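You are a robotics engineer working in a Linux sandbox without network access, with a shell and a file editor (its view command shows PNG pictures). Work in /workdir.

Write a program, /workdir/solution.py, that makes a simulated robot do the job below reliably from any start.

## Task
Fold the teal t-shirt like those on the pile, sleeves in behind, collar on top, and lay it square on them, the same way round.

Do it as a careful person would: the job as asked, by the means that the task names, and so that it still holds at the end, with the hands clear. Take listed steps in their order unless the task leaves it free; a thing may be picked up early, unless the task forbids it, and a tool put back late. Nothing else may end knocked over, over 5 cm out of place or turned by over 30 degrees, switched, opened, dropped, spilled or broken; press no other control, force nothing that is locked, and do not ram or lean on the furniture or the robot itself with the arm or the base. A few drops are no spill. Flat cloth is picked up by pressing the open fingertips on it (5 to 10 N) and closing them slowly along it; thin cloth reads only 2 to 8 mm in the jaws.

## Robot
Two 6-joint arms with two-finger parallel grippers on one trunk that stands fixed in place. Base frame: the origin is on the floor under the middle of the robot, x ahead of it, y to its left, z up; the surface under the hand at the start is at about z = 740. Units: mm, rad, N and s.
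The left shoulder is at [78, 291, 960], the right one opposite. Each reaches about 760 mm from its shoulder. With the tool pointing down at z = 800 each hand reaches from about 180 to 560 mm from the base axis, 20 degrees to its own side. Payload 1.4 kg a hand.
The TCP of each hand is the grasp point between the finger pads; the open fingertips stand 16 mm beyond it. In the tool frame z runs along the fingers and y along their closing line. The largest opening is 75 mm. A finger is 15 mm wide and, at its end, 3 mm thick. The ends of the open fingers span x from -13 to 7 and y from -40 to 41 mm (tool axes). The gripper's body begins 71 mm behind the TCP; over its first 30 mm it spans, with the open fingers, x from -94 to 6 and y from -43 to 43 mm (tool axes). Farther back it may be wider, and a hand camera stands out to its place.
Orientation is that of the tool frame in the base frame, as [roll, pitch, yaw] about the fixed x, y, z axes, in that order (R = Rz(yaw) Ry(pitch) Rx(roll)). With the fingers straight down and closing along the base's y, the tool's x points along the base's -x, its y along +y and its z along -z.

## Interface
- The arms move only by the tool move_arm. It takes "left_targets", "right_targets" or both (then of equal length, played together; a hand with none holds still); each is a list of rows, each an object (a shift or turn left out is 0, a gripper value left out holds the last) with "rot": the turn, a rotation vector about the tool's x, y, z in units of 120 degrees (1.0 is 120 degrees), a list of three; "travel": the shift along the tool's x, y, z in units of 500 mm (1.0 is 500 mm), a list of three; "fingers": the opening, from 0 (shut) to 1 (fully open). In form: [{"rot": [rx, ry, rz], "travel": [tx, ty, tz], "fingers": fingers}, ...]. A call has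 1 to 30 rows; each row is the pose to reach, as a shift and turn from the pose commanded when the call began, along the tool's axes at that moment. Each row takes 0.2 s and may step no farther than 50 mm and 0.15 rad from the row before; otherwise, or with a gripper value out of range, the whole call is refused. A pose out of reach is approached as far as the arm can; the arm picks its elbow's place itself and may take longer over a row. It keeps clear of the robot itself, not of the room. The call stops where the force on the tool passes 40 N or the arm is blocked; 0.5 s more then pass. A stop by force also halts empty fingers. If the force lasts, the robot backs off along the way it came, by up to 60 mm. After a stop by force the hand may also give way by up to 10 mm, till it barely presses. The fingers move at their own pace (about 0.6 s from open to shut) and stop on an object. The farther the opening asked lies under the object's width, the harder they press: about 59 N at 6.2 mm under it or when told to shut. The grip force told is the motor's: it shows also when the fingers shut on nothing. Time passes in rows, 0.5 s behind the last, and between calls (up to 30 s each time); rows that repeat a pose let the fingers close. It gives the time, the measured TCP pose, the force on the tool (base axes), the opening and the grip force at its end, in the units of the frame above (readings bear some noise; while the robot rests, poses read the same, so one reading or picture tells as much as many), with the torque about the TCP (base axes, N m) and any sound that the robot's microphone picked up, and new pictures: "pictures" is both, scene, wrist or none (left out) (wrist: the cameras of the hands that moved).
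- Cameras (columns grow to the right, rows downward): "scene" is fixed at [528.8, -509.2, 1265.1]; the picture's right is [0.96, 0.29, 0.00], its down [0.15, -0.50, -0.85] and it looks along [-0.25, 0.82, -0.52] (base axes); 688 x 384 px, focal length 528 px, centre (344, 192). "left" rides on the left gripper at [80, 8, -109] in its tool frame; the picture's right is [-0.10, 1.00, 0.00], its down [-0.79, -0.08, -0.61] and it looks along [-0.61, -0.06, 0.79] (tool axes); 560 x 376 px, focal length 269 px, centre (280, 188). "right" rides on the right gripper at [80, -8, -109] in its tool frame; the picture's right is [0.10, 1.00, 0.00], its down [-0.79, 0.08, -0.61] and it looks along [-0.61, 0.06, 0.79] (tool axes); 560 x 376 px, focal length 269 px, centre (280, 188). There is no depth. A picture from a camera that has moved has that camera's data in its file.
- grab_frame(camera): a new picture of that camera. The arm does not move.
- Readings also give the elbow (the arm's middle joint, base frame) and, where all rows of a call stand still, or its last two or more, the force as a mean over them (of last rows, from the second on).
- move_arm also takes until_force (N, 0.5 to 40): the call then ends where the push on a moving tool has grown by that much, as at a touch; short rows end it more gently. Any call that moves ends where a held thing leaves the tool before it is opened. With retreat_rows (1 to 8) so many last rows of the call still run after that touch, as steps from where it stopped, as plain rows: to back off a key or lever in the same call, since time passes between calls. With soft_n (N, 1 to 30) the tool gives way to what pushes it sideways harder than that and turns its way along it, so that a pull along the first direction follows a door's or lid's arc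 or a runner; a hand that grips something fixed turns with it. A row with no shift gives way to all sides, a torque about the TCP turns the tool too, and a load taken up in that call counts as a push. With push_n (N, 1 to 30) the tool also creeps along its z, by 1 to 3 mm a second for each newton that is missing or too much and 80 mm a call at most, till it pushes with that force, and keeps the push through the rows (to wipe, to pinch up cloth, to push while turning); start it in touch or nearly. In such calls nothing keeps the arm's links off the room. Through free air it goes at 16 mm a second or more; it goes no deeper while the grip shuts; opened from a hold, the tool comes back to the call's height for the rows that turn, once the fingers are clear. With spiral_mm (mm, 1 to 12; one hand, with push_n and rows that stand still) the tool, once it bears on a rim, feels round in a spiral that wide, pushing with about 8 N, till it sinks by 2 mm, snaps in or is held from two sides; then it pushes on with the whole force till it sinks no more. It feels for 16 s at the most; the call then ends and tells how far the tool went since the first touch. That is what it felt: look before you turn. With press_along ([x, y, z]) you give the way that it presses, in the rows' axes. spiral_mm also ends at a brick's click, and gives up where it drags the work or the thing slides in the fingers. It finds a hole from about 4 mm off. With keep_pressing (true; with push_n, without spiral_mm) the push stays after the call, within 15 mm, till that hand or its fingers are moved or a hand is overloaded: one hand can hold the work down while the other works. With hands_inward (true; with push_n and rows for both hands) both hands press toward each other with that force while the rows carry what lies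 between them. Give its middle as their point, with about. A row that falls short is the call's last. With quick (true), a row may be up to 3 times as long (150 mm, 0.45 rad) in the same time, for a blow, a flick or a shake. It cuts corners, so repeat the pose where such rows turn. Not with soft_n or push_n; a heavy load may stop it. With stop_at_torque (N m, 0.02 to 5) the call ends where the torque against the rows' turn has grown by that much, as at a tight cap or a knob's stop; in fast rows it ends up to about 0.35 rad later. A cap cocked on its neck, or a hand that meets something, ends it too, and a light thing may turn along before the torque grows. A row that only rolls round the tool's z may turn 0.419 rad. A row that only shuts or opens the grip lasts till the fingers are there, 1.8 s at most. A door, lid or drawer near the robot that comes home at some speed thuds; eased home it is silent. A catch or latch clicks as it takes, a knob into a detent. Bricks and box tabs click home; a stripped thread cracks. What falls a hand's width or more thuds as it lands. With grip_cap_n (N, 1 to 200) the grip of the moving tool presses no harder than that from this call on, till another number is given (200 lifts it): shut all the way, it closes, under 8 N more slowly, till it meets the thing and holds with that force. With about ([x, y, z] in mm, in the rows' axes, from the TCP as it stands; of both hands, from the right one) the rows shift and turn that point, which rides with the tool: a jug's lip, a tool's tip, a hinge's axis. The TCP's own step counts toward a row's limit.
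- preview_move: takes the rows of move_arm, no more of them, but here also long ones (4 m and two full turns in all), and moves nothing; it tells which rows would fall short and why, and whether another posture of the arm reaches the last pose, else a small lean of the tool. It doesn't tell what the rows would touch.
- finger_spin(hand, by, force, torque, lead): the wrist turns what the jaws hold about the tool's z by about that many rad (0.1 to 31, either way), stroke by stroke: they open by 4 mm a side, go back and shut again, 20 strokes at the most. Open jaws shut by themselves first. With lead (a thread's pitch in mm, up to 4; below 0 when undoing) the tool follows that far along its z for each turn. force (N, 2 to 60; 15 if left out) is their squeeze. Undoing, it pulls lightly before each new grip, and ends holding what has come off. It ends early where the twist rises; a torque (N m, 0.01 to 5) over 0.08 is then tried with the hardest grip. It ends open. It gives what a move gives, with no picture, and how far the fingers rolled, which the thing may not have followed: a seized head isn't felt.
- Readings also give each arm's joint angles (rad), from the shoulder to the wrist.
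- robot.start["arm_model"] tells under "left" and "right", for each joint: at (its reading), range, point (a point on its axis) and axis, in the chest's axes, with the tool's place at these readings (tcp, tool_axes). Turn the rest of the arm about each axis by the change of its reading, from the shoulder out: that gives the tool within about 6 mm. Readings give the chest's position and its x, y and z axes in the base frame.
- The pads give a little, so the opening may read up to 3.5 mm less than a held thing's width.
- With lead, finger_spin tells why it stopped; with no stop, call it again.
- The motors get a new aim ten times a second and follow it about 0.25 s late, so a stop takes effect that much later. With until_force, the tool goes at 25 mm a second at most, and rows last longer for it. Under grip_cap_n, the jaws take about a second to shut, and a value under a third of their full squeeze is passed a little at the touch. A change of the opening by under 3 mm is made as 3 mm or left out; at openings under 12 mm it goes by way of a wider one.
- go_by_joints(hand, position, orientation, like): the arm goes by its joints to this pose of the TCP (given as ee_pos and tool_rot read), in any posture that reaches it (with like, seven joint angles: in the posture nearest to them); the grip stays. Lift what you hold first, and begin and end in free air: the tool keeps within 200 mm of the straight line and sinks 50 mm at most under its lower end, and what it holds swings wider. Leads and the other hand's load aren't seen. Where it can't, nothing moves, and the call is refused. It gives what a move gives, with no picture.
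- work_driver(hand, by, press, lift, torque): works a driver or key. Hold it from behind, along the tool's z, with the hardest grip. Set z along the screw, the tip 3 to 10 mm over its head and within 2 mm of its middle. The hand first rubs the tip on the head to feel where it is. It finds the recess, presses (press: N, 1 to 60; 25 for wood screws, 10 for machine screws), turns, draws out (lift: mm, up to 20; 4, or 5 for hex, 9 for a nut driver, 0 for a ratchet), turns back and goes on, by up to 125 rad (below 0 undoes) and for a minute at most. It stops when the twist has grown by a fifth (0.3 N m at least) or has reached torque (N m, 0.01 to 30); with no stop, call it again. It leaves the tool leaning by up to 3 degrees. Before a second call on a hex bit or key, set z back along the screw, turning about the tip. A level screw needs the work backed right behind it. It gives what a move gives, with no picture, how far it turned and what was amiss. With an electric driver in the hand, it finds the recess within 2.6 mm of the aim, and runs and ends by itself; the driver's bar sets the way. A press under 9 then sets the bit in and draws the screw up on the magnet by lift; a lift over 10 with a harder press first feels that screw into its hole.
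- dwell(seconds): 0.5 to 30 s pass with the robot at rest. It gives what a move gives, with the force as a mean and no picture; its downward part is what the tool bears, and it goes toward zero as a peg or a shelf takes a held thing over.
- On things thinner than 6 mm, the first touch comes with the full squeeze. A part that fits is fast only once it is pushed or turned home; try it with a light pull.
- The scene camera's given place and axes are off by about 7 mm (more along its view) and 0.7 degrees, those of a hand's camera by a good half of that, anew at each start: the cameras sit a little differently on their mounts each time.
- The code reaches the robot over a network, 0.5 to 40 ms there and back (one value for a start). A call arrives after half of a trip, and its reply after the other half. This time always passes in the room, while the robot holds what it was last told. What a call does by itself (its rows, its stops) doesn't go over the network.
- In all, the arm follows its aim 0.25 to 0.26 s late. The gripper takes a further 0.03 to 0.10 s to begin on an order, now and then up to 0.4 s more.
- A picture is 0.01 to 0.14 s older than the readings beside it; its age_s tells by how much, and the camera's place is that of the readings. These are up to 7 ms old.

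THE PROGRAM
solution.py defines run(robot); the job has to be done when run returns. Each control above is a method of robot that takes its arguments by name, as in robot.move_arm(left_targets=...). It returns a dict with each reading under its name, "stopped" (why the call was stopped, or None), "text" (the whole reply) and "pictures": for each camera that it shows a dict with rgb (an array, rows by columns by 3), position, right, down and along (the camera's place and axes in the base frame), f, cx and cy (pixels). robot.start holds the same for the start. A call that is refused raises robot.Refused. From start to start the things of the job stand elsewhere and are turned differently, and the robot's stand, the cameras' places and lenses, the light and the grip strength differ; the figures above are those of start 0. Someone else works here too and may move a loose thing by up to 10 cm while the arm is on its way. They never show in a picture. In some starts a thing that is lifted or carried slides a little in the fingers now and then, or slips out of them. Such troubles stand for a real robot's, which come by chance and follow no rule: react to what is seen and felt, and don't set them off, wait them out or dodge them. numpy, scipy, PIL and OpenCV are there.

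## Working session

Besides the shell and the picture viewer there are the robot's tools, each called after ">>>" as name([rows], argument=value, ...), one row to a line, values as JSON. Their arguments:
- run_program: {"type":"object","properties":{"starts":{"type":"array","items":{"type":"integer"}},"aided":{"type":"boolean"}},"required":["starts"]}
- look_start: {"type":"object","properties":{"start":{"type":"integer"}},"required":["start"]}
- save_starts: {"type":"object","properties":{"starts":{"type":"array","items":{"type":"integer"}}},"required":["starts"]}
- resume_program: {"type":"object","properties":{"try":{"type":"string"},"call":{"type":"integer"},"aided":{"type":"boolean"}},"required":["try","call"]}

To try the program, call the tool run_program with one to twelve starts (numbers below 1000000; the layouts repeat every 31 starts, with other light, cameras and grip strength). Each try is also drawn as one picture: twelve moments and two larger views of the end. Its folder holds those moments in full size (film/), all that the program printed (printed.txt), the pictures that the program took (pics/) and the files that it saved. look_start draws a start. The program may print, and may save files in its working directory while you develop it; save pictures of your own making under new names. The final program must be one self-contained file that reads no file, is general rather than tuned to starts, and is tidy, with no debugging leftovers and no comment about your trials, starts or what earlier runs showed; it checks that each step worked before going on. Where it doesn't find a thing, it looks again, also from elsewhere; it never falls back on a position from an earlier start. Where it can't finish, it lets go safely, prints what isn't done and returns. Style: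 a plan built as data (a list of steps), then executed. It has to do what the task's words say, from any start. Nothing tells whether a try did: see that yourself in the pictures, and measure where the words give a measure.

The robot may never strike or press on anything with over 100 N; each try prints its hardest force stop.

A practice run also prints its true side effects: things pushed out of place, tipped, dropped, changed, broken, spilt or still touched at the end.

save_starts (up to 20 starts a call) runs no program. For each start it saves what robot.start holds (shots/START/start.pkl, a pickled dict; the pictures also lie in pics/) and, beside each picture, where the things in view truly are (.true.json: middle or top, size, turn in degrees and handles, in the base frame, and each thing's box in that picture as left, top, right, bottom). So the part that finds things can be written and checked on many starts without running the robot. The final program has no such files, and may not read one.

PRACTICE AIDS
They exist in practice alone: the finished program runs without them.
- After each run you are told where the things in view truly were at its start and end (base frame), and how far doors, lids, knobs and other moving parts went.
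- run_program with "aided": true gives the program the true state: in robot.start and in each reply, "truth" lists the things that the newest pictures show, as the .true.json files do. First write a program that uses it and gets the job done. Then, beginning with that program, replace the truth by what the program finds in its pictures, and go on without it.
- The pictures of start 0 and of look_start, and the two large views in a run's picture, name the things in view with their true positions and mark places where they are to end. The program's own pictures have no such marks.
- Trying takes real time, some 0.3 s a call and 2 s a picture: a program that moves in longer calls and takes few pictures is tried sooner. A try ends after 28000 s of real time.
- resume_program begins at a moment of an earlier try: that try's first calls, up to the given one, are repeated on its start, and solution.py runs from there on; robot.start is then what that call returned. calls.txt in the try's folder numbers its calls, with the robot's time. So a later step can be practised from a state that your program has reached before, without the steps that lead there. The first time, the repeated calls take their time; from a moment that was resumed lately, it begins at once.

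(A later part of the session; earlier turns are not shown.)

>>> run_program(starts=[5,13,26,16,18,9,19,22,24,25,27,28], aided=true)

```text
start 5: the program ran to its end; ended at 151 s after 71 calls; force stops 0; side effects: none; picture: runs/051_start5/film.png
truly, at the start (base frame, mm): teal t-shirt middle [524.0, 79.0, 742.0], its own corners (two of the hem, then the upper outer ends) [[251.0, 163.0, 742.0], [358.0, -153.0, 742.0], [713.0, -123.0, 743.0], [551.0, 355.0, 743.0]], the middle of its top edge [716.0, 144.0, 742.0], 100% lying open; folded teal t-shirt middle [452.0, -422.0, 771.0], turned -108.0 degrees; folded teal t-shirt middle [461.0, -420.0, 750.0], turned -111.0 degrees
truly, at the end (base frame, mm): teal t-shirt middle [443.0, -397.0, 794.0], its own corners (two of the hem, then the upper outer ends) [[517.0, -342.0, 757.0], [482.0, -460.0, 783.0], [496.0, -393.0, 790.0], [496.0, -433.0, 782.0]], the middle of its top edge [544.0, -438.0, 783.0], 29% lying open; folded teal t-shirt middle [452.0, -422.0, 771.0], turned -108.0 degrees; folded teal t-shirt middle [461.0, -420.0, 750.0], turned -111.0 degrees

start 13: the program ran to its end; ended at 157 s after 74 calls; force stops 0; side effects: none; picture: runs/051_start13/film.png
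truly, at the start (base frame, mm): teal t-shirt middle [501.0, 47.0, 742.0], its own corners (two of the hem, then the upper outer ends) [[226.0, 125.0, 742.0], [339.0, -188.0, 742.0], [694.0, -151.0, 743.0], [523.0, 324.0, 743.0]], the middle of its top edge [692.0, 116.0, 742.0], 100% lying open; folded teal t-shirt middle [325.0, -325.0, 771.0], turned -80.0 degrees; folded teal t-shirt middle [336.0, -313.0, 750.0], turned -83.0 degrees
truly, at the end (base frame, mm): teal t-shirt middle [311.0, -321.0, 798.0], its own corners (two of the hem, then the upper outer ends) [[377.0, -234.0, 789.0], [393.0, -337.0, 787.0], [341.0, -263.0, 790.0], [363.0, -371.0, 805.0]], the middle of its top edge [404.0, -308.0, 784.0], 25% lying open; folded teal t-shirt middle [325.0, -325.0, 771.0], turned -80.0 degrees; folded teal t-shirt middle [336.0, -313.0, 750.0], turned -83.0 degrees
Stopped, as the shirt doesn't lie square on the pile. Not done: have it square on the pile.

start 26: the program ran to its end; ended at 149 s after 71 calls; force stops 0; side effects: none; picture: runs/051_start26/film.png
truly, at the start (base frame, mm): teal t-shirt middle [516.0, 80.0, 742.0], its own corners (two of the hem, then the upper outer ends) [[244.0, 168.0, 742.0], [346.0, -149.0, 742.0], [702.0, -125.0, 743.0], [548.0, 355.0, 743.0]], the middle of its top edge [709.0, 142.0, 742.0], 100% lying open; folded teal t-shirt middle [497.0, -367.0, 771.0], turned -109.0 degrees; folded teal t-shirt middle [506.0, -365.0, 750.0], turned -111.0 degrees
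truly, at the end (base frame, mm): teal t-shirt middle [478.0, -352.0, 796.0], its own corners (two of the hem, then the upper outer ends) [[574.0, -309.0, 786.0], [518.0, -407.0, 783.0], [533.0, -317.0, 793.0], [512.0, -421.0, 805.0]], the middle of its top edge [588.0, -387.0, 783.0], 28% lying open; folded teal t-shirt middle [497.0, -367.0, 771.0], turned -109.0 degrees; folded teal t-shirt middle [506.0, -365.0, 750.0], turned -111.0 degrees

start 16: the program ran to its end; ended at 155 s after 71 calls; force stops 0; side effects: none; picture: runs/051_start16/film.png
truly, at the start (base frame, mm): teal t-shirt middle [559.0, -33.0, 742.0], its own corners (two of the hem, then the upper outer ends) [[278.0, 16.0, 742.0], [423.0, -284.0, 742.0], [772.0, -211.0, 743.0], [552.0, 244.0, 743.0]], the middle of its top edge [741.0, 55.0, 742.0], 100% lying open; folded teal t-shirt middle [392.0, -545.0, 771.0], turned -96.0 degrees; folded teal t-shirt middle [402.0, -548.0, 750.0], turned -98.0 degrees
truly, at the end (base frame, mm): teal t-shirt middle [385.0, -543.0, 796.0], its own corners (two of the hem, then the upper outer ends) [[470.0, -489.0, 785.0], [439.0, -610.0, 783.0], [440.0, -501.0, 803.0], [425.0, -594.0, 799.0]], the middle of its top edge [492.0, -566.0, 783.0], 28% lying open; folded teal t-shirt middle [392.0, -545.0, 771.0], turned -96.0 degrees; folded teal t-shirt middle [402.0, -548.0, 750.0], turned -98.0 degrees

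start 18: the program ran to its end; ended at 156 s after 71 calls; force stops 0; side effects: none; picture: runs/051_start18/film.png
truly, at the start (base frame, mm): teal t-shirt middle [498.0, 44.0, 742.0], its own corners (two of the hem, then the upper outer ends) [[234.0, 153.0, 742.0], [311.0, -171.0, 742.0], [668.0, -174.0, 743.0], [551.0, 316.0, 743.0]], the middle of its top edge [695.0, 91.0, 742.0], 100% lying open; folded teal t-shirt middle [457.0, -308.0, 771.0], turned -120.0 degrees; folded teal t-shirt middle [466.0, -305.0, 750.0], turned -123.0 degrees
truly, at the end (base frame, mm): teal t-shirt middle [450.0, -293.0, 796.0], its own corners (two of the hem, then the upper outer ends) [[527.0, -292.0, 783.0], [478.0, -372.0, 783.0], [505.0, -282.0, 796.0], [501.0, -354.0, 797.0]], the middle of its top edge [541.0, -350.0, 783.0], 27% lying open; folded teal t-shirt middle [457.0, -308.0, 771.0], turned -120.0 degrees; folded teal t-shirt middle [466.0, -305.0, 750.0], turned -123.0 degrees

start 9: the program ran to its end; ended at 151 s after 68 calls; force stops 0; side effects: none; picture: runs/051_start9/film.png
truly, at the start (base frame, mm): teal t-shirt middle [451.0, -116.0, 742.0], its own corners (two of the hem, then the upper outer ends) [[220.0, 52.0, 742.0], [219.0, -281.0, 742.0], [564.0, -369.0, 743.0], [567.0, 136.0, 743.0]], the middle of its top edge [654.0, -117.0, 742.0], 100% lying open; folded teal t-shirt middle [498.0, -509.0, 771.0], turned -56.0 degrees; folded teal t-shirt middle [503.0, -504.0, 750.0], turned -59.0 degrees
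truly, at the end (base frame, mm): teal t-shirt middle [498.0, -513.0, 795.0], its own corners (two of the hem, then the upper outer ends) [[494.0, -395.0, 770.0], [582.0, -525.0, 783.0], [513.0, -446.0, 792.0], [564.0, -520.0, 795.0]], the middle of its top edge [570.0, -469.0, 784.0], 28% lying open; folded teal t-shirt middle [498.0, -509.0, 771.0], turned -56.0 degrees; folded teal t-shirt middle [503.0, -504.0, 750.0], turned -59.0 degrees

start 19: the program ran to its end; ended at 167 s after 76 calls; force stops 0; side effects: none; picture: runs/051_start19/film.png
truly, at the start (base frame, mm): teal t-shirt middle [521.0, -55.0, 742.0], its own corners (two of the hem, then the upper outer ends) [[300.0, 125.0, 742.0], [280.0, -207.0, 742.0], [620.0, -314.0, 743.0], [651.0, 189.0, 743.0]], the middle of its top edge [724.0, -68.0, 742.0], 100% lying open
truly, at the end (base frame, mm): teal t-shirt middle [471.0, -577.0, 795.0], its own corners (two of the hem, then the upper outer ends) [[559.0, -504.0, 773.0], [534.0, -628.0, 794.0], [527.0, -540.0, 798.0], [504.0, -630.0, 795.0]], the middle of its top edge [580.0, -602.0, 785.0], 27% lying open; folded teal t-shirt middle [480.0, -586.0, 771.0], turned -102.0 degrees; folded teal t-shirt middle [490.0, -588.0, 750.0], turned -104.0 degrees

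start 22: the program ran to its end; ended at 149 s after 71 calls; force stops 0; side effects: none; picture: runs/051_start22/film.png
truly, at the start (base frame, mm): teal t-shirt middle [494.0, 66.0, 742.0], its own corners (two of the hem, then the upper outer ends) [[263.0, 233.0, 742.0], [262.0, -100.0, 742.0], [608.0, -186.0, 743.0], [609.0, 318.0, 743.0]], the middle of its top edge [697.0, 66.0, 742.0], 100% lying open
truly, at the end (base frame, mm): teal t-shirt middle [492.0, -367.0, 797.0], its own corners (two of the hem, then the upper outer ends) [[588.0, -309.0, 779.0], [521.0, -418.0, 783.0], [557.0, -355.0, 793.0], [505.0, -442.0, 809.0]], the middle of its top edge [582.0, -415.0, 783.0], 27% lying open; folded teal t-shirt middle [498.0, -373.0, 771.0], turned -116.0 degrees; folded teal t-shirt middle [507.0, -368.0, 750.0], turned -118.0 degrees

start 24: the program ran to its end; ended at 145 s after 64 calls; force stops 0; side effects: none; picture: runs/051_start24/film.png
truly, at the start (base frame, mm): teal t-shirt middle [416.0, -79.0, 742.0], its own corners (two of the hem, then the upper outer ends) [[191.0, 95.0, 742.0], [179.0, -237.0, 742.0], [522.0, -335.0, 743.0], [540.0, 169.0, 743.0]], the middle of its top edge [619.0, -86.0, 742.0], 100% lying open; folded teal t-shirt middle [439.0, -493.0, 771.0], turned -86.0 degrees; folded teal t-shirt middle [450.0, -487.0, 750.0], turned -89.0 degrees
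truly, at the end (base frame, mm): teal t-shirt middle [421.0, -488.0, 797.0], its own corners (two of the hem, then the upper outer ends) [[469.0, -416.0, 783.0], [463.0, -522.0, 783.0], [464.0, -429.0, 813.0], [481.0, -523.0, 798.0]], the middle of its top edge [512.0, -490.0, 783.0], 25% lying open; folded teal t-shirt middle [439.0, -493.0, 771.0], turned -86.0 degrees; folded teal t-shirt middle [450.0, -487.0, 750.0], turned -89.0 degrees

start 25: the program ran to its end; ended at 143 s after 64 calls; force stops 0; side effects: none; picture: runs/051_start25/film.png
truly, at the start (base frame, mm): teal t-shirt middle [445.0, 73.0, 742.0], its own corners (two of the hem, then the upper outer ends) [[210.0, 234.0, 742.0], [217.0, -99.0, 742.0], [565.0, -176.0, 743.0], [554.0, 328.0, 743.0]], the middle of its top edge [648.0, 78.0, 742.0], 100% lying open; folded teal t-shirt middle [419.0, -483.0, 771.0], turned -68.0 degrees; folded teal t-shirt middle [427.0, -475.0, 750.0], turned -70.0 degrees
truly, at the end (base frame, mm): teal t-shirt middle [408.0, -483.0, 796.0], its own corners (two of the hem, then the upper outer ends) [[446.0, -419.0, 783.0], [473.0, -507.0, 783.0], [441.0, -422.0, 799.0], [461.0, -498.0, 804.0]], the middle of its top edge [494.0, -444.0, 783.0], 26% lying open; folded teal t-shirt middle [419.0, -483.0, 771.0], turned -67.0 degrees; folded teal t-shirt middle [427.0, -475.0, 750.0], turned -70.0 degrees

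start 27: the program ran to its end; ended at 160 s after 71 calls; force stops 0; side effects: none; picture: runs/051_start27/film.png
truly, at the start (base frame, mm): teal t-shirt middle [489.0, 1.0, 742.0], its own corners (two of the hem, then the upper outer ends) [[211.0, 65.0, 742.0], [340.0, -242.0, 742.0], [692.0, -187.0, 743.0], [496.0, 278.0, 742.0]], the middle of its top edge [676.0, 80.0, 742.0], 100% lying open; folded teal t-shirt middle [419.0, -449.0, 771.0], turned -94.0 degrees; folded teal t-shirt middle [429.0, -450.0, 750.0], turned -97.0 degrees
truly, at the end (base frame, mm): teal t-shirt middle [406.0, -442.0, 796.0], its own corners (two of the hem, then the upper outer ends) [[475.0, -371.0, 786.0], [472.0, -489.0, 789.0], [456.0, -395.0, 803.0], [457.0, -495.0, 796.0]], the middle of its top edge [522.0, -451.0, 783.0], 28% lying open; folded teal t-shirt middle [419.0, -449.0, 771.0], turned -94.0 degrees; folded teal t-shirt middle [429.0, -450.0, 750.0], turned -97.0 degrees

start 28: the program ran to its end; ended at 158 s after 71 calls; force stops 1, the hardest at 40 N; side effects: none; picture: runs/051_start28/film.png
truly, at the start (base frame, mm): teal t-shirt middle [491.0, -72.0, 742.0], its own corners (two of the hem, then the upper outer ends) [[227.0, 35.0, 742.0], [305.0, -288.0, 742.0], [661.0, -291.0, 743.0], [544.0, 200.0, 743.0]], the middle of its top edge [688.0, -25.0, 742.0], 100% lying open
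truly, at the end (base frame, mm): teal t-shirt middle [451.0, -647.0, 793.0], its own corners (two of the hem, then the upper outer ends) [[522.0, -581.0, 786.0], [532.0, -676.0, 783.0], [486.0, -580.0, 797.0], [525.0, -664.0, 798.0]], the middle of its top edge [556.0, -604.0, 783.0], 28% lying open; folded teal t-shirt middle [454.0, -630.0, 771.0], turned -68.0 degrees; folded teal t-shirt middle [462.0, -621.0, 750.0], turned -71.0 degrees
```

```bash
cd /workdir && cat p1_arm.py p3_move.py
```

```text
"""Fold a t-shirt like those on the pile and lay it square on them.

The shirt lies face up. Each fold is made by pinching the fold line with both hands, lifting it and
laying it down over the hanging flap, which so ends up behind. The right hand then takes the folded
shirt by its right edge and draws it onto the pile.

Units are mm and degrees. A hand's pose is [x, y, z, yaw, tilt, roll]: the place of its fingertips,
its heading, and how far the fingers lean toward that heading and to the left of it.
On a shirt, u runs from the hem to the collar and v from its middle line to the left.
"""
from collections import namedtuple

import cv2
import numpy as np
from scipy.optimize import least_squares
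from scipy.spatial.transform import Rotation

TABLE = 740.0
UP = np.array([0.0, 0.0, 1.0])
HANDS = ('left', 'right')


class Trouble(Exception):
    """A step did not work and can't be put right."""


# ---------------------------------------------------------------- geometry

def toward(angle):
    return np.array([np.cos(np.radians(angle)), np.sin(np.radians(angle)), 0.0])


def bearing(vector):
    return np.degrees(np.arctan2(vector[1], vector[0]))


def wrap(angle):
    return (angle + 180) % 360 - 180


def turn(rotation_vector):
    return Rotation.from_rotvec(np.radians(rotation_vector)).as_matrix()


def turn_between(start, end):
    return np.degrees(Rotation.from_matrix(end @ start.T).as_rotvec())


class Frame(namedtuple('Frame', 'x y angle')):
    """Axes u and v that lie on the table."""

    def at(self, u, v=0.0, height=0.0):
        return np.array([self.x, self.y, TABLE + height]) + u * toward(self.angle) + v * toward(self.angle + 90)

    def axes(self):
        return np.array([toward(self.angle)[:2], toward(self.angle + 90)[:2]])

    def to_world(self, points):
        return np.asarray(points) @ self.axes() + [self.x, self.y]

    def to_local(self, points):
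        return (np.asarray(points)[..., :2] - [self.x, self.y]) @ self.axes().T


# ---------------------------------------------------------------- the arms' build

ARM_BASE = {'left': np.array([60.0, 300.0, 960.0]), 'right': np.array([60.0, -300.0, 960.0])}
UPPER_ARM, FOREARM, ELBOW_KINK, WRIST_LINK = 264.0, 252.2, 0.24, 74.0
FINGERTIP = np.array([-3.0, 0.0, 16.0])
WRIST = np.array([-44.0, 0.0, -166.4])
CAMERA = np.array([80.0, 0.0, -109.0])
FINGERS_DOWN = np.diag([-1.0, 1.0, -1.0])
# Balls that cover an arm: link (tool, wrist, forearm, upper arm), centre in the link's axes, radius.
BALLS = np.array([
    [0, -4, 37, 1, 22], [0, -4, -37, 1, 22], [0, -81, 52, -60, 26], [0, -81, -52, -60, 26],
    [0, -1, 59, -54, 19], [0, -1, -59, -54, 19], [0, -43, 0, -155, 43], [0, 90, 0, -121, 21],
    [1, -3, 0, -9, 46], [1, -66, 0, -4, 49], [1, -2, 0, -69, 61],
    [2, -8, 0, 221, 55], [2, -24, 0, 163, 46], [2, -51, 0, 25, 93], [3, 3, 0, 172, 55]], float)
HAND_BALLS = 11
CLEARANCE = 15.0


def pose_at(point, yaw, tilt=0.0, roll=0.0):
    return np.r_[point, yaw, tilt, roll].astype(float)


def raised(poses, height):
    return {hand: pose + np.r_[height * UP, 0, 0, 0] for hand, pose in poses.items()}


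def apart(poses, distance):
    """The poses shifted each to its hand's own side."""
    return {hand: pose + [0, np.sign(ARM_BASE[hand][1]) * distance, 0, 0, 0, 0] for hand, pose in poses.items()}


def tool_of(pose):
    """The TCP and the tool's axes for a pose."""
    axes = Rotation.from_euler('ZXY', [pose[3], pose[5], -pose[4]], degrees=True).as_matrix() @ FINGERS_DOWN
    return pose[:3] - axes @ FINGERTIP, axes


def pose_of(tcp, axes):
    yaw, roll, pitch = Rotation.from_matrix(axes @ FINGERS_DOWN).as_euler('ZXY', degrees=True)
    return pose_at(tcp + axes @ FINGERTIP, yaw, -pitch, roll)


class Posture:
    """How an arm stands when its tool is at a given place."""

    def __init__(self, hand, tcp, axes):
        wrist, base = tcp + axes @ WRIST, ARM_BASE[hand]
        out = toward(bearing(wrist - base))
        across = np.array([-out[1], out[0], 0.0])

        def link(origin, lean):
            sin, cos = np.sin(lean), np.cos(lean)
            return np.array([out * cos - UP * sin, across, out * sin + UP * cos, origin]).T

        pitch = np.arctan2(axes[:, 2] @ out, axes[2, 2]) % (2 * np.pi)
        last = link(wrist, pitch)
        shoulder, knuckle = base + 20 * out, wrist - WRIST_LINK * last[:, 2]
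        span = knuckle - shoulder
        length = np.linalg.norm(span)
        bend = np.arccos(np.clip((length ** 2 - UPPER_ARM ** 2 - FOREARM ** 2) / (2 * UPPER_ARM * FOREARM), -1, 1))
        lean = np.arctan2(span @ out, span[2]) - np.arctan2(FOREARM * np.sin(bend), UPPER_ARM + FOREARM * np.cos(bend))
        upper = link(shoulder, lean)
        elbow = shoulder + UPPER_ARM * upper[:, 2]
        spin = np.arctan2(np.linalg.det([last[:, 0], axes[:, 0], axes[:, 2]]), last[:, 0] @ axes[:, 0])
        self.links = np.array([np.c_[axes, tcp], last, link(elbow, lean + bend), upper])
        self.joints = [(UP, base), (across, shoulder), (across, elbow), (across, knuckle),
                       (last[:, 0], wrist), (axes[:, 2], wrist)]
        self.slack = min(UPPER_ARM + FOREARM - length, 200 * min(
            lean + 1.5, 3.05 - bend - ELBOW_KINK, 1.536 - abs(pitch - lean - bend - ELBOW_KINK),
            1.53 - abs(np.arcsin(axes[:, 2] @ across)), 2.06 - abs(spin)))

    def balls(self):
        return np.einsum('kij,kj->ki', self.links[BALLS[:, 0].astype(int)], np.c_[BALLS[:, 1:4], np.ones(len(BALLS))])


def clearances(poses):
    """Room left to the joints' ends, the trunk, the table and the other arm."""
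    room, balls, radius = [], [], BALLS[:, 4]
    for hand, pose in poses.items():
        posture = Posture(hand, *tool_of(pose))
        balls.append(posture.balls())
        x, y, z = balls[-1][:HAND_BALLS].T
        outside = np.c_[x - 154, abs(y) - 427, z - 854]
        beam = np.linalg.norm(np.maximum(outside, 0), axis=1) + np.minimum(outside.max(1), 0)
        column = np.linalg.norm([x - 44, abs(y) - 300, np.maximum(z - 968, 0)], axis=0) - 63
        room += [posture.slack, (np.minimum(beam, column) - radius[:HAND_BALLS]).min(),
                 (z - radius[:HAND_BALLS])[2:].min() - TABLE + 40]
    if len(balls) == 2:
        room.append((np.linalg.norm(balls[0][:, None] - balls[1], axis=-1) - radius - radius[:, None]).min() + 11)
    return np.array(room)


def make_room(poses, others, shift=False, guess=None, level=False):
    """The nearest poses that leave room, and the change made.

    The hands are turned; with shift they are also moved, and with level they keep their roll."""
    hands = list(poses)
    wanted = np.array([poses[hand] for hand in hands])
    first = 0 if shift else 3
    weights = np.tile([0.03, 0.03, 0.03, 0.2, 0.1, 3.0 if level else 0.15][first:], len(hands))

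    def changed(change):
        return dict(zip(hands, wanted + np.pad(change.reshape(len(hands), -1), ((0, 0), (first, 0)))))

    def lack(change):
        return np.minimum(clearances({**others, **changed(change)}) - CLEARANCE, 0)

    change = np.zeros(len(weights))
    if lack(change).any():
        offset = 5.0  # keeps the solver's first steps from being tiny
        change = least_squares(lambda x: np.r_[weights * (x - offset), lack(x - offset)],
                               (change if guess is None else guess) + offset,
                               xtol=1e-3, ftol=1e-3, max_nfev=30).x - offset
    return changed(change), change


# ---------------------------------------------------------------- how far the readings are off

SEAT_SHIFT, SEAT_TURN = 2.6, 0.2


def _swing(axis, pivot, point):
    return np.r_[np.radians(np.cross(axis, point - pivot)), axis]


def _slide(direction):
    return np.r_[direction, 0.0, 0.0, 0.0]


def error_modes(hand, tcp, axes, point, camera=False):
    """Ways in which an arm differs from its readings, each at its usual size.

    A column tells how a point that rides on the tool shifts and turns. The first is the arm's flex
    under its own weight; then come offsets of the joints and the base, slow drifts across the table,
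    and the seat of the camera."""
    joints = Posture(hand, tcp, axes).joints
    home = ARM_BASE[hand] + [420.0, 0.0, -170.0]
    home_joints = Posture(hand, home, FINGERS_DOWN).joints

    def flex(index, load):
        axis, pivot = joints[index]
        return _swing(axis, pivot, point) * (np.cross(UP, load - pivot) @ axis) / 300

    mass = tcp - 100 * axes[:, 2]
    modes = [0.56 * flex(1, joints[2][1]) + 0.33 * flex(2, mass) + 1.08 * flex(3, mass) + 2.34 * flex(4, mass)
             + _swing(np.array([0.0, -0.5, 0.0]), ARM_BASE[hand], point) + _slide([2.0, 0.0, -2.0])]
    modes += [0.35 * flex(3, mass), 0.5 * flex(4, mass)]
    for size, joint, at_home in zip((0.4, 0.4, 0.3, 2.2, 2.0, 2.0), joints, home_joints):
        modes.append(size * (_swing(*joint, point) - _slide(_swing(*at_home, home)[:3])))
    for axis in np.eye(3):
        modes += [3 * _slide(axis), 0.3 * _swing(axis, ARM_BASE[hand], point), 0.3 * _swing(axis, tcp, point)]
        for distance in (tcp - [420.0, 0.0, 950.0]) / 200:
            modes += [0.12 * distance * _swing(axis, tcp, point), 1.2 * distance * _slide(axis)]
    modes += [camera * SEAT_SHIFT * _slide(axis) for axis in axes.T]
    modes += [camera * SEAT_TURN * _swing(axis, point, point) for axis in axes.T]
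    return np.array(modes).T


MODES = 42
SCENE_MODES = np.diag([5.0, 5.0, 5.0, 0.45, 0.45, 0.45])
UNKNOWNS = {'left': slice(0, MODES), 'right': slice(MODES, 2 * MODES), 'scene': slice(2 * MODES, 2 * MODES + 6)}


class Calibration:
    """A Gaussian belief about the errors of both arms and of the scene camera."""

    def __init__(self):
        self.mean = np.zeros(2 * MODES + 6)
        self.precision = np.eye(len(self.mean))
        for flex in (0, MODES):
            self.mean[flex], self.precision[flex, flex] = 1.0, 50.0

    def observe(self, jacobian, values, noise):
        self.precision = self.precision + jacobian.T @ jacobian / noise ** 2
        self.mean = self.mean + np.linalg.solve(self.precision, jacobian.T @ (values - jacobian @ self.mean) / noise ** 2)

    def adjust(self, hand, pose, sign):
        """The true pose for one that is read (sign 1), or the reading for a true one (sign -1)."""
        tcp, axes = tool_of(pose)
        error = sign * error_modes(hand, tcp, axes, tcp) @ self.mean[UNKNOWNS[hand]]
        return pose_of(tcp + error[:3], turn(error[3:]) @ axes)


# ---------------------------------------------------------------- moving

ROW_SHIFT, ROW_TURN, ROWS_PER_CALL = 49.0, 8.45, 30
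HOVER, FULL_GAP = 22.0, 75.0


class Arms:
    """Moves the hands through true poses, allowing for the arms' errors and for how they trail."""

    def __init__(self, robot):
        self.robot, self.reply = robot, robot.start
        self.calibration = Calibration()
        self.command = {hand: self.reading(hand) for hand in HANDS}
        self.lag = {hand: np.zeros(6) for hand in HANDS}

    def reading(self, hand):
        return pose_of(*read_tool(self.reply, hand))

    def pose(self, hand):
        return self.calibration.adjust(hand, self.reading(hand), 1)

    def gap(self, hand):
        return self.reply[hand + '_finger_gap']

    def views(self):
        return [View(name, self.reply) for name in self.reply.get('pictures') or {}]

    def trim(self, hands):
        """Takes the hands' present lag behind their command into the moves that follow."""
        for hand in hands:
            self.lag[hand] = self.reading(hand) - self.command[hand]

    def others(self, hands):
        return {hand: pose for hand, pose in self.command.items() if hand not in hands}

    def move(self, *keys, step=25.0, shift=False, level=False, hold=0, **options):
        """Goes through the keys, each a pose for the same hands. Tells whether it got to the last."""
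        hands = list(keys[0])
        others, change = self.others(hands), None
        path, last = [{hand: self.command[hand] for hand in hands}], self.command
        for key in keys:
            key = {hand: self.calibration.adjust(hand, key[hand], -1) - self.lag[hand] for hand in hands}
            key = make_room(key, others, shift, level=level)[0]
            ways = np.array([key[hand] - last[hand] for hand in hands])
            count = int(max(np.linalg.norm(ways[:, :3], axis=1).max() / step, np.linalg.norm(ways[:, 3:], axis=1).max() / 7.5)) + 1
            for share in np.arange(1, count + 1) / count:
                poses = {hand: last[hand] + share * way for hand, way in zip(hands, ways)}
                poses, change = make_room(poses, others, shift, change, level)
                path += split_step(path[-1], poses)
            last = key
        return self.play(path[1:] + path[-1:] * hold, **options)

    def grip(self, hands, opening, **options):
        return self.play([{hand: self.command[hand] for hand in hands}], fingers=opening, **options)

    def play(self, path, fingers=None, pictures=None, **options):
        for first in range(0, len(path), ROWS_PER_CALL):
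            part = path[first:first + ROWS_PER_CALL]
            call = {hand + '_targets': [row(self.command[hand], poses[hand], fingers) for poses in part] for hand in part[0]}
            if pictures and first + ROWS_PER_CALL >= len(path):
                call['pictures'] = pictures
            self.reply = self.robot.move_arm(**call, **options)
            if self.reply['stopped'] or 'out of reach' in self.reply['text']:
                self.command.update({hand: self.reading(hand) for hand in part[0]})
                return False
            self.command.update(part[-1])
        return True

    def travel(self, *keys, **options):
        """A move through free air, which may give way to the robot itself."""
        for hand in keys[0]:
            self.lag[hand] = np.zeros(6)
        return self.move(*keys, step=45.0, shift=True, **options)

    def set_down(self, poses, depth):
        """Presses the fingertips on these places by aiming so deep below them."""
        self.move(raised(poses, HOVER), step=14.0, level=True, hold=1)
        self.trim(poses)
        return self.move(raised(poses, -depth), step=14.0, level=True, hold=1)

    def let_go(self, hands, back=30.0, rise=90.0):
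        """Opens the fingers a little and draws them out of the cloth along their length."""
        self.grip(hands, min(1.0, max(0.3, *(self.gap(hand) / FULL_GAP for hand in hands))))
        drawn = {}
        for hand in hands:
            pose = self.calibration.adjust(hand, self.command[hand] + self.lag[hand], 1)
            drawn[hand] = pose - np.r_[back * tool_of(pose)[1][:, 2], 0, 0, 0]
        self.move(drawn, step=20.0)
        self.move(raised(drawn, rise), step=40.0, shift=True)


def row(start, pose, fingers):
    (origin, axes), (tcp, turned) = tool_of(start), tool_of(pose)
    target = {'travel': ((tcp - origin) @ axes / 500).tolist(), 'rot': (turn_between(axes, turned) @ axes / 120).tolist()}
    return target if fingers is None else {**target, 'fingers': float(fingers)}


def split_step(start, end):
    """The poses from start to end in steps that one row may take."""
    size = 0.0
    for hand in end:
        (origin, axes), (tcp, turned) = tool_of(start[hand]), tool_of(end[hand])
        size = max(size, np.linalg.norm(tcp - origin) / ROW_SHIFT, np.linalg.norm(turn_between(axes, turned)) / ROW_TURN)
    count = 1 if size < 1 else int(1.2 * size) + 1
    return [{hand: start[hand] + (end[hand] - start[hand]) * (index + 1) / count for hand in end} for index in range(count)]


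def viewpoint(spot, yaw, distance=300.0, height=380.0):
    """The pose from which a hand's camera has a spot in the part of its picture that the fingers leave free."""
    pose = pose_at(np.zeros(3), yaw, np.degrees(np.arctan2(distance, height)) - 19)
    camera = np.r_[spot[:2], TABLE + height] - distance * toward(yaw)
    pose[:3] = camera - tool_of(pose)[1] @ (CAMERA - FINGERTIP)
    return pose
```

```bash
cd /workdir && cat p2_eye.py dbg.py mk.py
```

```text
# ---------------------------------------------------------------- pictures

FLOWER_U, FLOWER_AREA = 323.6, 3950.0
LEAF = np.array([-54.6, -11.0])
FINGER_ENDS = np.array([[5.2, -39.4, 16.0], [5.2, 39.4, 16.0]])


class View:
    """One picture, reduced to the cloth's edges against the wood and to the colours of its print."""

    def __init__(self, name, reply):
        picture = reply['pictures'][name]
        self.name = name
        self.place = np.array(picture['position'], float)
        self.axes = Rotation.from_matrix(np.array([picture[key] for key in ('right', 'down', 'along')]).T).as_matrix()
        self.focal, self.centre = picture['f'], np.array([picture['cx'], picture['cy']])
        self.modes = SCENE_MODES if name == 'scene' else error_modes(name, *read_tool(reply, name), self.place, True)
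        red, green, blue = cv2.GaussianBlur(picture['rgb'].astype('f4'), (0, 0), 1.0).transpose(2, 0, 1)
        self._find_edges(red, green, blue)
        self._find_print(red, green, blue)
        self.fingertips = None
        if name != 'scene' and reply[name + '_finger_gap'] > 74:
            self.fingertips = self._find_fingertips(picture['rgb'], *read_tool(reply, name))

    def _rays(self, pixels):
        return np.c_[(pixels + 0.5 - self.centre) / self.focal, np.ones(len(pixels))]

    def _find_edges(self, red, green, blue):
        cool = (green + blue) / 2 - red
        share = 2 * cool / (red + green + blue + 15)
        teal = (share > 0.2) & (green > 0.8 * blue) & (blue > 0.7 * green)
        wood = (share < -0.14) & (green > 1.08 * blue) & (red > green)
        rims = cv2.findContours((cool > 0).astype('u1'), cv2.RETR_LIST, cv2.CHAIN_APPROX_NONE)[0]
        pixels = np.vstack([np.zeros((0, 2), int)] + [rim[::3, 0] for rim in rims if len(rim) > 40])
        pixels = pixels[((pixels > 4) & (pixels < np.array(cool.shape[::-1]) - 5)).all(1)]

        def sample(image, at):
            return image[np.rint(at[:, 1]).astype(int), np.rint(at[:, 0]).astype(int)]

        slope = np.stack([sample(part, pixels) for part in np.gradient(cool)[::-1]], 1)
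        steep = np.linalg.norm(slope, axis=1) + 1e-6
        inward = slope / steep[:, None]
        good = sample(teal, pixels + 4 * inward) & sample(wood, pixels - 4 * inward) & (steep > 2)
        pixels = pixels - inward * np.clip(sample(cool, pixels) / steep, 0, 1.5)[:, None]
        self.edge_rays = self._rays(pixels[good])
        outward = np.c_[-inward[good], (inward[good] * self.edge_rays[:, :2]).sum(1)]
        self.edge_normals = outward / np.linalg.norm(outward, axis=1)[:, None]

    def _find_print(self, red, green, blue):
        total = red + green + blue + 15
        pink = ((red - green) / total > 0.015) & ((blue - green) / total > -0.02)
        pink = cv2.morphologyEx(pink.astype('u1'), cv2.MORPH_OPEN, np.ones((3, 3)))
        leafy = ((green - blue) / total > 0.045) & ((green - red) / total > -0.012) & (red > 0.95 * blue)
        grey = np.ptp([red, green, blue], axis=0) < 0.09 * total
        self.blooms, self.prints = [], []
        for rim in cv2.findContours(pink, cv2.RETR_EXTERNAL, cv2.CHAIN_APPROX_NONE)[0]:
            if len(rim) < 40:
                continue
            self.blooms.append(self._rays(rim[:, 0]))
            bloom = cv2.drawContours(np.zeros_like(pink), [rim], 0, 1, -1)
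            light = np.median(green[bloom > 0])
            reach = cv2.distanceTransform(1 - bloom, cv2.DIST_L2, 3) < 0.4 * np.ptp(rim[:, 0], axis=0).max()
            labels = cv2.connectedComponents((leafy & (green > 0.7 * light)).astype('u1'))[1]
            near = labels[reach & (labels > 0)]
            if not len(near):
                continue
            leaf = labels == np.bincount(near).argmax()
            around = cv2.dilate(bloom | leaf, np.ones((9, 9))) > 0
            border = around[[0, -1]].any() or around[:, [0, -1]].any()
            if not border and (around & grey & (green < 0.55 * light)).sum() < 5:
                self.prints.append((self.blooms[-1], self._rays(np.argwhere(leaf)[:, ::-1])))

    def _find_fingertips(self, rgb, tcp, axes):
        """Where the open fingers' ends seem to lie in the tool's x and y, or None."""
        seat, into_tool, found = (self.place - tcp) @ axes, axes.T @ self.axes, []
        for end in FINGER_ENDS:
            ray = (end - seat) @ into_tool
            left, top = np.rint(ray[:2] / ray[2] * self.focal + self.centre).astype(int) - 24
            window = cv2.resize(rgb[top:top + 49, left:left + 49].astype('f4'), None, fx=3, fy=3)
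            colour = np.ptp(cv2.GaussianBlur(window, (0, 0), 1.5), axis=2)
            grey = cv2.morphologyEx((colour < 0.55 * np.median(colour[:40])).astype('u1'), cv2.MORPH_OPEN, np.ones((7, 7)))
            count, labels, sizes, _ = cv2.connectedComponentsWithStats(grey)
            if count < 2:
                return None
            rows, columns = np.nonzero(labels == 1 + sizes[1:, cv2.CC_STAT_AREA].argmax())
            apex = (np.array([[columns[rows < rows.min() + 6].mean(), rows.min()]]) - 1) / 3 + [left, top]
            ray = into_tool @ self._rays(apex)[0]
            found.append(seat[:2] + ray[:2] * (end[2] - seat[2]) / ray[2])
        return np.array(found)

    def corrected(self, calibration):
        return self.moved(self.modes @ calibration.mean[UNKNOWNS[self.name]])

    def moved(self, error):
        return self.place + error[:3], turn(error[3:]) @ self.axes

    def flowers(self, calibration, height):
        """The flowers that show whole, taken to lie at this height: their rays and the frames they stand for."""
        place, axes = self.corrected(calibration)
        found = []
        for rim, leaf in self.prints:
            bloom = cv2.moments(cast(place, rim @ axes.T, TABLE + height)[0].astype('f4'))
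            if not 0.6 < bloom['m00'] / FLOWER_AREA < 1.5:
                continue
            middle = np.array([bloom['m10'], bloom['m01']]) / bloom['m00']
            points, depth = cast(place, leaf @ axes.T, TABLE + height)
            leaf = np.average(points, axis=0, weights=depth ** 3)
            if not 0.8 < np.linalg.norm(leaf - middle) / np.linalg.norm(LEAF) < 1.2:
                continue
            rays = (np.c_[[middle, leaf], [TABLE + height] * 2] - place) @ axes
            angle = wrap(bearing(leaf - middle) - bearing(LEAF))
            found.append((rays / rays[:, 2:], Frame(*(middle - FLOWER_U * toward(angle)[:2]), angle)))
        return found


def seat_cameras(calibration, views):
    """Learns how the hands' cameras sit from where they show the fingertips."""
    for hand in HANDS:
        seen = [view.fingertips for view in views if view.name == hand and view.fingertips is not None]
        if len(seen) < 3:
            continue
        rays = np.repeat(FINGER_ENDS - CAMERA, 2, 0)
        shifts = np.c_[np.tile(np.eye(2), (2, 1)), -rays[range(4), [0, 1, 0, 1]] / rays[:, 2]]
        jacobian = np.zeros((4, len(calibration.mean)))
        jacobian[:, UNKNOWNS[hand]][:, -6:] = np.c_[SEAT_SHIFT * shifts, SEAT_TURN * np.radians(np.cross(rays, shifts))]
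        calibration.observe(jacobian, (FINGER_ENDS[:, :2] - np.median(seen, axis=0)).ravel(), 0.8)


def read_tool(reply, hand):
    return np.array(reply[hand + '_ee_pos'], float), Rotation.from_euler('xyz', reply[hand + '_tool_rot']).as_matrix()


def cast(place, rays, level):
    """Where rays from a place meet a level, and their depth there."""
    depth = (level - place[2]) / np.minimum(rays[:, 2], -1e-3)
    return place[:2] + depth[:, None] * rays[:, :2], depth


# ---------------------------------------------------------------- the shirt's shape

BODY_HALF, CREASE = 166.5, 90.0
SLEEVE = [(262.6, 166.3), (247.3, 203.5), (335.7, 260.0), (345.7, 250.6), (401.7, 152.4)]
COLLAR = [(436.5, 66.0), (449.6, 53.0), (441.0, 41.0), (435.5, 20.0)]
NECK_U, COLLAR_U, SHOULDER_SLOPE = 434.0, 446.0, 0.403
SIDES = LEFT, RIGHT = 1, -1

# How the shirt lies: which sides are folded behind, the u of its near end, how thick it is, how round its
# edges are, how high its print lies, and how far its near end and its print may be from where they are expected.
Lay = namedtuple('Lay', 'folded end thickness radius print_height end_doubt print_doubt')
FLAT = Lay((), 0.0, 4.0, 2.0, 4.0, 0.1, 6.0)
ONE_SIDE = {side: Lay((side,), 0.0, 10.0, 5.0, 14.0, 6.0, 4.0) for side in SIDES}
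STRIP = Lay(SIDES, 4.0, 16.0, 8.0, 22.0, 8.0, 3.0)
BUNDLE = Lay(SIDES, 208.0, 26.0, 11.0, 30.0, 20.0, 3.0)
PILE = Lay(SIDES, 217.0, 36.0, 8.0, 36.0, 8.0, 3.0)
ON_PILE = Lay(SIDES, 212.0, 66.0, 11.0, 72.0, 5.0, 2.0)


class Shape:
    """A shirt's outline on the table.

    Its numbers are the frame of the hem's middle and, for the left and the right side, the u of the
    near end and the crease's distance from the middle line at the near end and at the shoulder."""

    def __init__(self, lay, frame):
        self.lay = lay
        self.numbers = np.r_[frame, [lay.end, CREASE, CREASE] * 2].astype(float)
        self.match = 0.0

    def with_numbers(self, numbers):
        shape = Shape(self.lay, self.frame)
        shape.numbers = np.array(numbers)
        return shape

    def moved_to(self, frame):
        return self.with_numbers(np.r_[frame, self.numbers[3:]])

    @property
    def frame(self):
        return Frame(*self.numbers[:3])

    def side(self, side):
        return self.numbers[3:6] if side == LEFT else self.numbers[6:9]

    def crease(self, side, u):
        end, near, far = self.side(side)
        return near + (far - near) * (u - end) / (428.0 - end)

    def outline(self):
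        """Its corners, clockwise from the near left one."""
        halves = []
        for side in SIDES:
            end, near, far = self.side(side)
            if side in self.lay.folded:
                corners = [(end, near), (COLLAR[0][0] - SHOULDER_SLOPE * (far - COLLAR[0][1]), far)]
            else:
                corners = [(end, BODY_HALF)] + SLEEVE
            halves.append(np.array(corners + COLLAR) * [1, side])
        return self.frame.to_world(np.vstack([halves[0], [(NECK_U, 0.0)], halves[1][::-1]]))

    def marks(self):
        return self.frame.to_world([(FLOWER_U, 0.0), LEAF + (FLOWER_U, 0.0)])

    def middle(self):
        return self.frame.at((self.lay.end + COLLAR_U) / 2)[:2]

    def doubt(self):
        return np.r_[200.0, 200.0, 30.0, np.tile([self.lay.end_doubt, 20.0, 20.0], 2)]

    def plausible(self):
        """Whether its creases and its near end are about where this way of lying has them."""
        ends = [self.side(side)[0] - self.lay.end for side in SIDES]
        creases = [self.side(side)[1:].mean() - CREASE for side in self.lay.folded]
        return np.abs(ends + creases).max() < 45

    def box(self):
        """The frame at the middle of a shirt with both sides folded, along its creases; its length and width."""
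        (left_end, left_near, left_far), (right_end, right_near, right_far) = self.side(LEFT), self.side(RIGHT)
        near = self.frame.at((left_end + right_end) / 2, (left_near - right_near) / 2)
        far = self.frame.at(COLLAR_U, (left_far - right_far) / 2)
        width = (left_near + left_far + right_near + right_far) / 2
        return Frame(*(near + far)[:2] / 2, bearing(far - near)), np.linalg.norm(far - near), width


def edge_points(view, place, axes, lay):
    """A view's edges as points of the outline, allowing for its thickness and roundness."""
    rays, normals = view.edge_rays @ axes.T, view.edge_normals @ axes.T
    level = TABLE + np.where(normals[:, 2] > 0, lay.thickness - lay.radius, lay.radius) + lay.radius * normals[:, 2]
    points, depth = cast(place, rays, level)
    flat = np.linalg.norm(normals[:, :2], axis=1)[:, None]
    return points + normals[:, :2] / flat * lay.radius * (1 - flat), normals[:, :2] / flat, rays, depth


def nearest_edges(points, facing, outline):
    """For each point the nearest edge that faces the same way: its index, the place on it, its normal, the distance."""
    steps = np.roll(outline, -1, 0) - outline
    lengths = np.linalg.norm(steps, axis=1) + 1e-9
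    normals = np.c_[-steps[:, 1], steps[:, 0]] / lengths[:, None]
    offsets = points[:, None] - outline
    along = np.clip((offsets * steps).sum(2) / lengths ** 2, 0, 1)
    distance = np.linalg.norm(offsets - along[..., None] * steps, axis=2) + 1e3 * (facing @ normals.T < 0.6)
    edge, each = distance.argmin(1), np.arange(len(points))
    return edge, along[each, edge], normals[edge], distance[each, edge]


def fit_shape(views, guess, calibration, others):
    """Fits a shape, and the cameras' errors with it, to the views. Gives the shape and the new calibration.

    Edges that belong to the other shapes are left out. The shape's match is the share of the edges
    near it that lie on its outline."""
    count, shared = len(guess.numbers), len(calibration.mean)
    own = np.tile([0.7, 0.7, 0.7, 0.15, 0.15, 0.15], len(views))
    start = np.r_[guess.numbers, calibration.mean, 0 * own]
    prior = np.diag(np.r_[guess.doubt(), np.ones(shared), own] ** -2.0)
    belief = slice(count, count + shared)
    prior[belief, belief] = calibration.precision
    state, lay = start.copy(), guess.lay
    flowers = [view.flowers(calibration, lay.print_height) for view in views]
    usable = [clear_of(view, calibration, others) for view in views]
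    for scale in (30, 20, 12, 8, 5, 3, 3, 2, 2, 2):
        shape = guess.with_numbers(state[:count])
        outline, marks = shape.outline(), shape.marks()
        nudged = [shape.with_numbers(shape.numbers + 0.01 * step) for step in np.eye(count)]
        outline_slope = np.stack([other.outline() - outline for other in nudged], -1) / 0.01
        marks_slope = np.stack([other.marks() - marks for other in nudged], -1) / 0.01
        hessian, gradient, gaps = prior.copy(), prior @ (state - start), []
        for index, view in enumerate(views):
            columns = np.r_[np.arange(shared)[UNKNOWNS[view.name]] + count, count + shared + 6 * index + np.arange(6)]
            modes = np.c_[view.modes, np.eye(6)]
            place, axes = view.moved(modes @ state[columns])
            points, facing, rays, depth = (part[usable[index]] for part in edge_points(view, place, axes, lay))
            edge, along, normals, gap = nearest_edges(points, facing, outline)
            gaps.append(gap)
            misses = ((points - outline[edge]) * normals).sum(1)
            along = along[:, None, None]
            slopes = (1 - along) * outline_slope[edge] + along * np.roll(outline_slope, -1, 0)[edge]
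            noise = np.hypot(1.5 * depth / view.focal * np.linalg.norm(rays, axis=1) / -rays[:, 2], 2 + lay.radius / 2)
            weights = (gap < max(3 * scale, 15)) / (noise ** 2 * (1 + (gap / max(scale, lay.radius / 2)) ** 2))
            for flower, frame in flowers[index]:
                if np.linalg.norm(frame.at(FLOWER_U)[:2] - marks[0]) < 70:
                    flower = np.repeat(flower @ axes.T, 2, 0)
                    seen, far = cast(place, flower, TABLE + lay.print_height)
                    rays, depth = np.r_[rays, flower], np.r_[depth, far]
                    normals, misses = np.r_[normals, np.eye(2), np.eye(2)], np.r_[misses, (seen[::2] - marks).ravel()]
                    slopes = np.r_[slopes, np.repeat(marks_slope, 2, 0)]
                    weights = np.r_[weights, [lay.print_doubt ** -2.0] * 4]
            shifts = np.c_[normals, -(normals * rays[:, :2]).sum(1) / rays[:, 2]]
            by_camera = np.c_[shifts, np.radians(np.cross(depth[:, None] * rays, shifts))]
            jacobian = np.c_[-np.einsum('ni,nik->nk', normals, slopes), by_camera @ modes]
            columns = np.r_[np.arange(count), columns]
            hessian[np.ix_(columns, columns)] += jacobian.T @ (weights[:, None] * jacobian)
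            gradient[columns] += jacobian.T @ (weights * misses)
        state -= np.linalg.solve(hessian, gradient)
    shape, gaps = guess.with_numbers(state[:count]), np.concatenate(gaps)
    shape.match = (gaps < 6 + lay.radius / 2).sum() / ((gaps < 120).sum() + 10)
    learned = Calibration()
    learned.mean, learned.precision = state[belief], np.linalg.inv(np.linalg.inv(hessian)[belief, belief])
    return shape, learned


def clear_of(view, calibration, shapes):
    """Which of a view's edges are near enough to use and belong to none of these shapes."""
    place, axes = view.corrected(calibration)
    rays = view.edge_rays @ axes.T
    clear = rays[:, 2] < -0.3 * np.linalg.norm(rays, axis=1)
    for shape in shapes:
        points, facing = edge_points(view, place, axes, shape.lay)[:2]
        clear &= nearest_edges(points, facing, shape.outline())[3] > 18
    return clear


def edges_in_place(views, shape, calibration, others):
    """Whether most of the edges in these views lie on the shape's outline."""
    gaps = []
    for view in views:
        clear = clear_of(view, calibration, others)
        points, facing = edge_points(view, *view.corrected(calibration), shape.lay)[:2]
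        gaps += list(nearest_edges(points[clear], facing[clear], shape.outline())[3])
    return len(gaps) > 30 and np.median(gaps) < 12


def flower_in_place(views, shape, calibration):
    """Whether one of these views shows a good part of the shape's flower where it should be."""
    for view in views:
        place, axes = view.corrected(calibration)
        for rays in view.blooms:
            rim = cast(place, rays @ axes.T, TABLE + shape.lay.print_height)[0]
            large = cv2.contourArea(rim.astype('f4')) > 0.3 * FLOWER_AREA
            if large and np.linalg.norm(rim - shape.marks()[0], axis=1).max() < 64:
                return True
    return False


# ================= debugging wrapper (not part of the final program)
import pickle,time,base64,zlib,traceback,copy
np.set_printoptions(linewidth=200,suppress=True,precision=1)
_log=open('log.txt','w');_N=[0];_step=[''];_cnt=[0];_T={};_t0=time.time()
def log(*a): _log.write(' '.join(str(x) for x in a)+'\n');_log.flush()
def _f(x): return ','.join('%.0f'%v for v in x)
STARTS={0: [289, 167, 989, 311, -119, 984], 1: [265, 61, 1002, 342, -197, 953], 2: [313, 112, 954, 256, -98, 1012], 3: [331, 217, 980, 272, -33, 988], 4: [322, 80, 953, 356, -169, 953], 5: [284, 177, 1017, 316, -112, 953], 6: [316, 104, 954, 296, -151, 1019], 7: [269, 44, 954, 292, -162, 1017], 8: [362, 159, 953, 320, -95, 953], 9: [265, 65, 1004, 351, -177, 953], 10: [355, 278, 952, 268, -54, 991], 11: [300, 147, 1024, 381, -186, 953], 12: [324, 227, 953, 268, -67, 1014], 13: [343, 198, 953, 320, -98, 953], 14: [345, 255, 976, 269, -49, 953], 15: [336, 210, 953, 318, -97, 953], 16: [321, 88, 954, 354, -173, 953], 17: [268, 45, 954, 296, -152, 1025], 18: [293, 160, 991, 271, -39, 954], 19: [264, 74, 979, 317, -234, 1000], 20: [377, 216, 953, 312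, -117, 953], 21: [262, 81, 1016, 299, -146, 987], 22: [316, 234, 1008, 268, -43, 952], 23: [295, 156, 1009, 326, -74, 953], 24: [269, 44, 953, 381, -288, 952], 25: [290, 164, 990, 317, -102, 953], 26: [346, 248, 976, 268, -46, 953], 27: [304, 132, 952, 289, -166, 1003], 28: [272, 34, 953, 338, -204, 982], 29: [305, 139, 982, 307, -131, 953], 30: [315, 108, 953, 356, -170, 953]}
def layout(st): return min(STARTS,key=lambda k:np.linalg.norm(np.r_[st["left_ee_pos"],st["right_ee_pos"]]-STARTS[k]))
class Spy:
    def __init__(s,r): s.r=r;s.start=r.start;s.Refused=r.Refused;s.note(r.start)
    def note(s,l):
        for t in l.get('truth') or []:
            _T['shirt' if 'own_corners' in t else ('top' if t['centre'][2]>765 else 'low') if t['name'].startswith('folded') else t['name']]=t
        for c,p in (l.get('pictures') or {}).items(): cv2.imwrite('%s%d_%s.jpg'%(_step[0],_cnt[0],c),p['rgb'][...,::-1])
        if l.get('pictures'): _cnt[0]+=1
    def __getattr__(s,n):
        def call(**k):
            l=getattr(s.r,n)(**k);_N[0]+=1;s.note(l)
            x=[t for t in l['text'].split('\n') if not t.startswith(('clock','left_','right_','chest','left joints','right joints','stops so far'))]
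            if x: log('  NOTE',_N[0],x)
            return l
        return call
_play=Arms.play;WATCH=[0]
def play(s,path,fingers=None,pictures=None,**o):
    extra=(fingers==0 or isinstance(fingers,list)) and not pictures and PICS
    if extra: pictures='both'
    worst=min(clearances({**s.others(p),**p}).min() for p in path)
    r=_play(s,path,fingers,pictures,**o)
    if extra and 'left' not in path[0] and WATCH[0]: cv2.imwrite('%s%d_left.jpg'%(_step[0],_cnt[0]-1),s.robot.r.grab_frame(camera='left')['pictures']['left']['rgb'][...,::-1]);_N[0]+=1
    log('   c%d t%.0f'%(_N[0],s.reply['clock']),'[%s%d]'%(_step[0],_cnt[0]-1) if pictures else '','TIGHT%.0f'%worst if worst<5 else '',*['| %s %s lag %s F%s g%.1f'%(h[0],_f(s.pose(h)),_f(s.reading(h)-s.command[h]),_f(s.reply[h+'_wrist_force']),s.gap(h)) for h in path[0]])
    return r
Arms.play=play
_loc=Job.locate
def locate(s,views,guess,others):
    f=_loc(s,views,guess,others);log('  locate',len(views),f.numbers,'m%.2f'%f.match,*(['box',np.r_[f.box()[0],f.box()[1:]]] if len(f.lay.folded)==2 else []))
    pickle.dump((views,guess,s.arms.calibration,others,f),open('fit_%s%d.pkl'%(_step[0],_cnt[0]-1),'wb'))
    return f
Job.locate=locate
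_und=Job.undisturbed
def und(s,v):
    r=_und(s,v);log('  undisturbed',r);return r
Job.undisturbed=und
_pm=pile_moved
def pile_moved(job):
    log('  pile in place',flower_in_place(job.arms.views(),job.pile,job.arms.calibration));r=_pm(job);log('  pile moved',r)
    if PICS and WATCHING: job.arms.travel({'left':viewpoint(job.pile.box()[0].at(0,60),-80,470,230)});WATCH[0]=1
    return r
WATCHING=globals().get('WATCHING',0)
class _P:
    @staticmethod
    def pack(o):
        if isinstance(o,(Frame,Lay)): return (type(o).__name__,[_P.pack(x) for x in o])
        if isinstance(o,(Job,Arms,Shape,Calibration,View)): return (type(o).__name__,{k:_P.pack(v) for k,v in o.__dict__.items() if k not in('robot','reply')})
        if isinstance(o,(list,tuple)): return (type(o).__name__,[_P.pack(x) for x in o])
        return ('raw',o)
    @staticmethod
    def unpack(x):
        k,v=x
        if k=='raw': return v
        if k in('list','tuple'): return {'list':list,'tuple':tuple}[k](_P.unpack(y) for y in v)
        if k in('Frame','Lay'): return globals()[k](*[_P.unpack(y) for y in v])
        o=globals()[k].__new__(globals()[k]);o.__dict__.update({a:_P.unpack(b) for a,b in v.items()});return o
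class pickle:
    import pickle as p
    dump=staticmethod(lambda o,f:pickle.p.dump(_P.pack(o),f));loads=staticmethod(lambda b:_P.unpack(pickle.p.loads(b)))
_perform=Job.perform;Job.perform=lambda s,a:a(s)
def _wrap(i,name,fn):
    def step(job):
        _step[0]='ABCDEFGHIJK'[i];_cnt[0]=0;log('STEP',_step[0],name)
        try: _perform(job,fn)
        except Exception as e: log('  FAILED',traceback.format_exc() if not isinstance(e,Trouble) else e);raise
        finally:
            t=_T.get('shirt')
            if t: log('  truth own',np.array(t['own_corners'],int).tolist(),'ext',np.array(t['corners'],int)[:,:2].tolist(),'neck',_f(t['neck']),'top',t['top_z'],'| piles',*[_f(_T[k]['centre'][:2]+[_T[k]['yaw']+90]) for k in('top','low') if k in _T])
        j=copy.copy(job);j.flat_views=[];j.earlier_calibration=job.arms.calibration
        pickle.dump((job.arms.reply['clock'],list(job.arms.reply['right_ee_pos']),i+1,_N[0],j),open('state%s.pkl'%_step[0],'wb'));log('  END',_step[0],'call',_N[0],'real %.0f'%(time.time()-_t0))
    return name,step
def run(robot):
    _step[0]='S';spy=Spy(robot);job=Job(spy);first=0
    for b in STATES:
        clock,pos,i,n,j=pickle.loads(zlib.decompress(base64.b64decode(b)))
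        if abs(clock-robot.start['clock'])<.5 and np.allclose(pos,robot.start['right_ee_pos'],atol=1):
            j.arms.robot=spy;j.arms.reply=robot.start;job.__dict__.update(j.__dict__);first=i;_N[0]=n
    assert first or robot.start['clock']<1
    if 'variant' in globals(): log('  variant',variant(layout(robot.start) if not first else None))
    execute(job,[_wrap(i,*s) for i,s in enumerate(PLAN)][first:LAST])
#!/usr/bin/env python3
# mk.py final | [nopics] [last=N] [x=extra.py] [RUNGLOB:STEP ...]
import sys,glob,zlib,base64
src=''.join(open(f).read() for f in sorted(glob.glob('/workdir/p[0-9]_*.py')));a=sys.argv[1:]
if 'final' not in a:
    st=[base64.b64encode(zlib.compress(open(f,'rb').read())).decode() for x in a if ':' in x for f in glob.glob('/workdir/runs/%s/state%s.pkl'%tuple(x.split(':')))]
    last=[x[5:] for x in a if x.startswith('last=')]
    src+=''.join(open(x[2:]).read() for x in a if x.startswith('x='))
    src+='\nSTATES=%r\nPICS=%r\nLAST=%s\n'%(st,'nopics' not in a,last[0] if last else None)+open('/workdir/dbg.py').read();print(len(st),'states')
compile(src,'s','exec');open('/workdir/solution.py','w').write(src)
```

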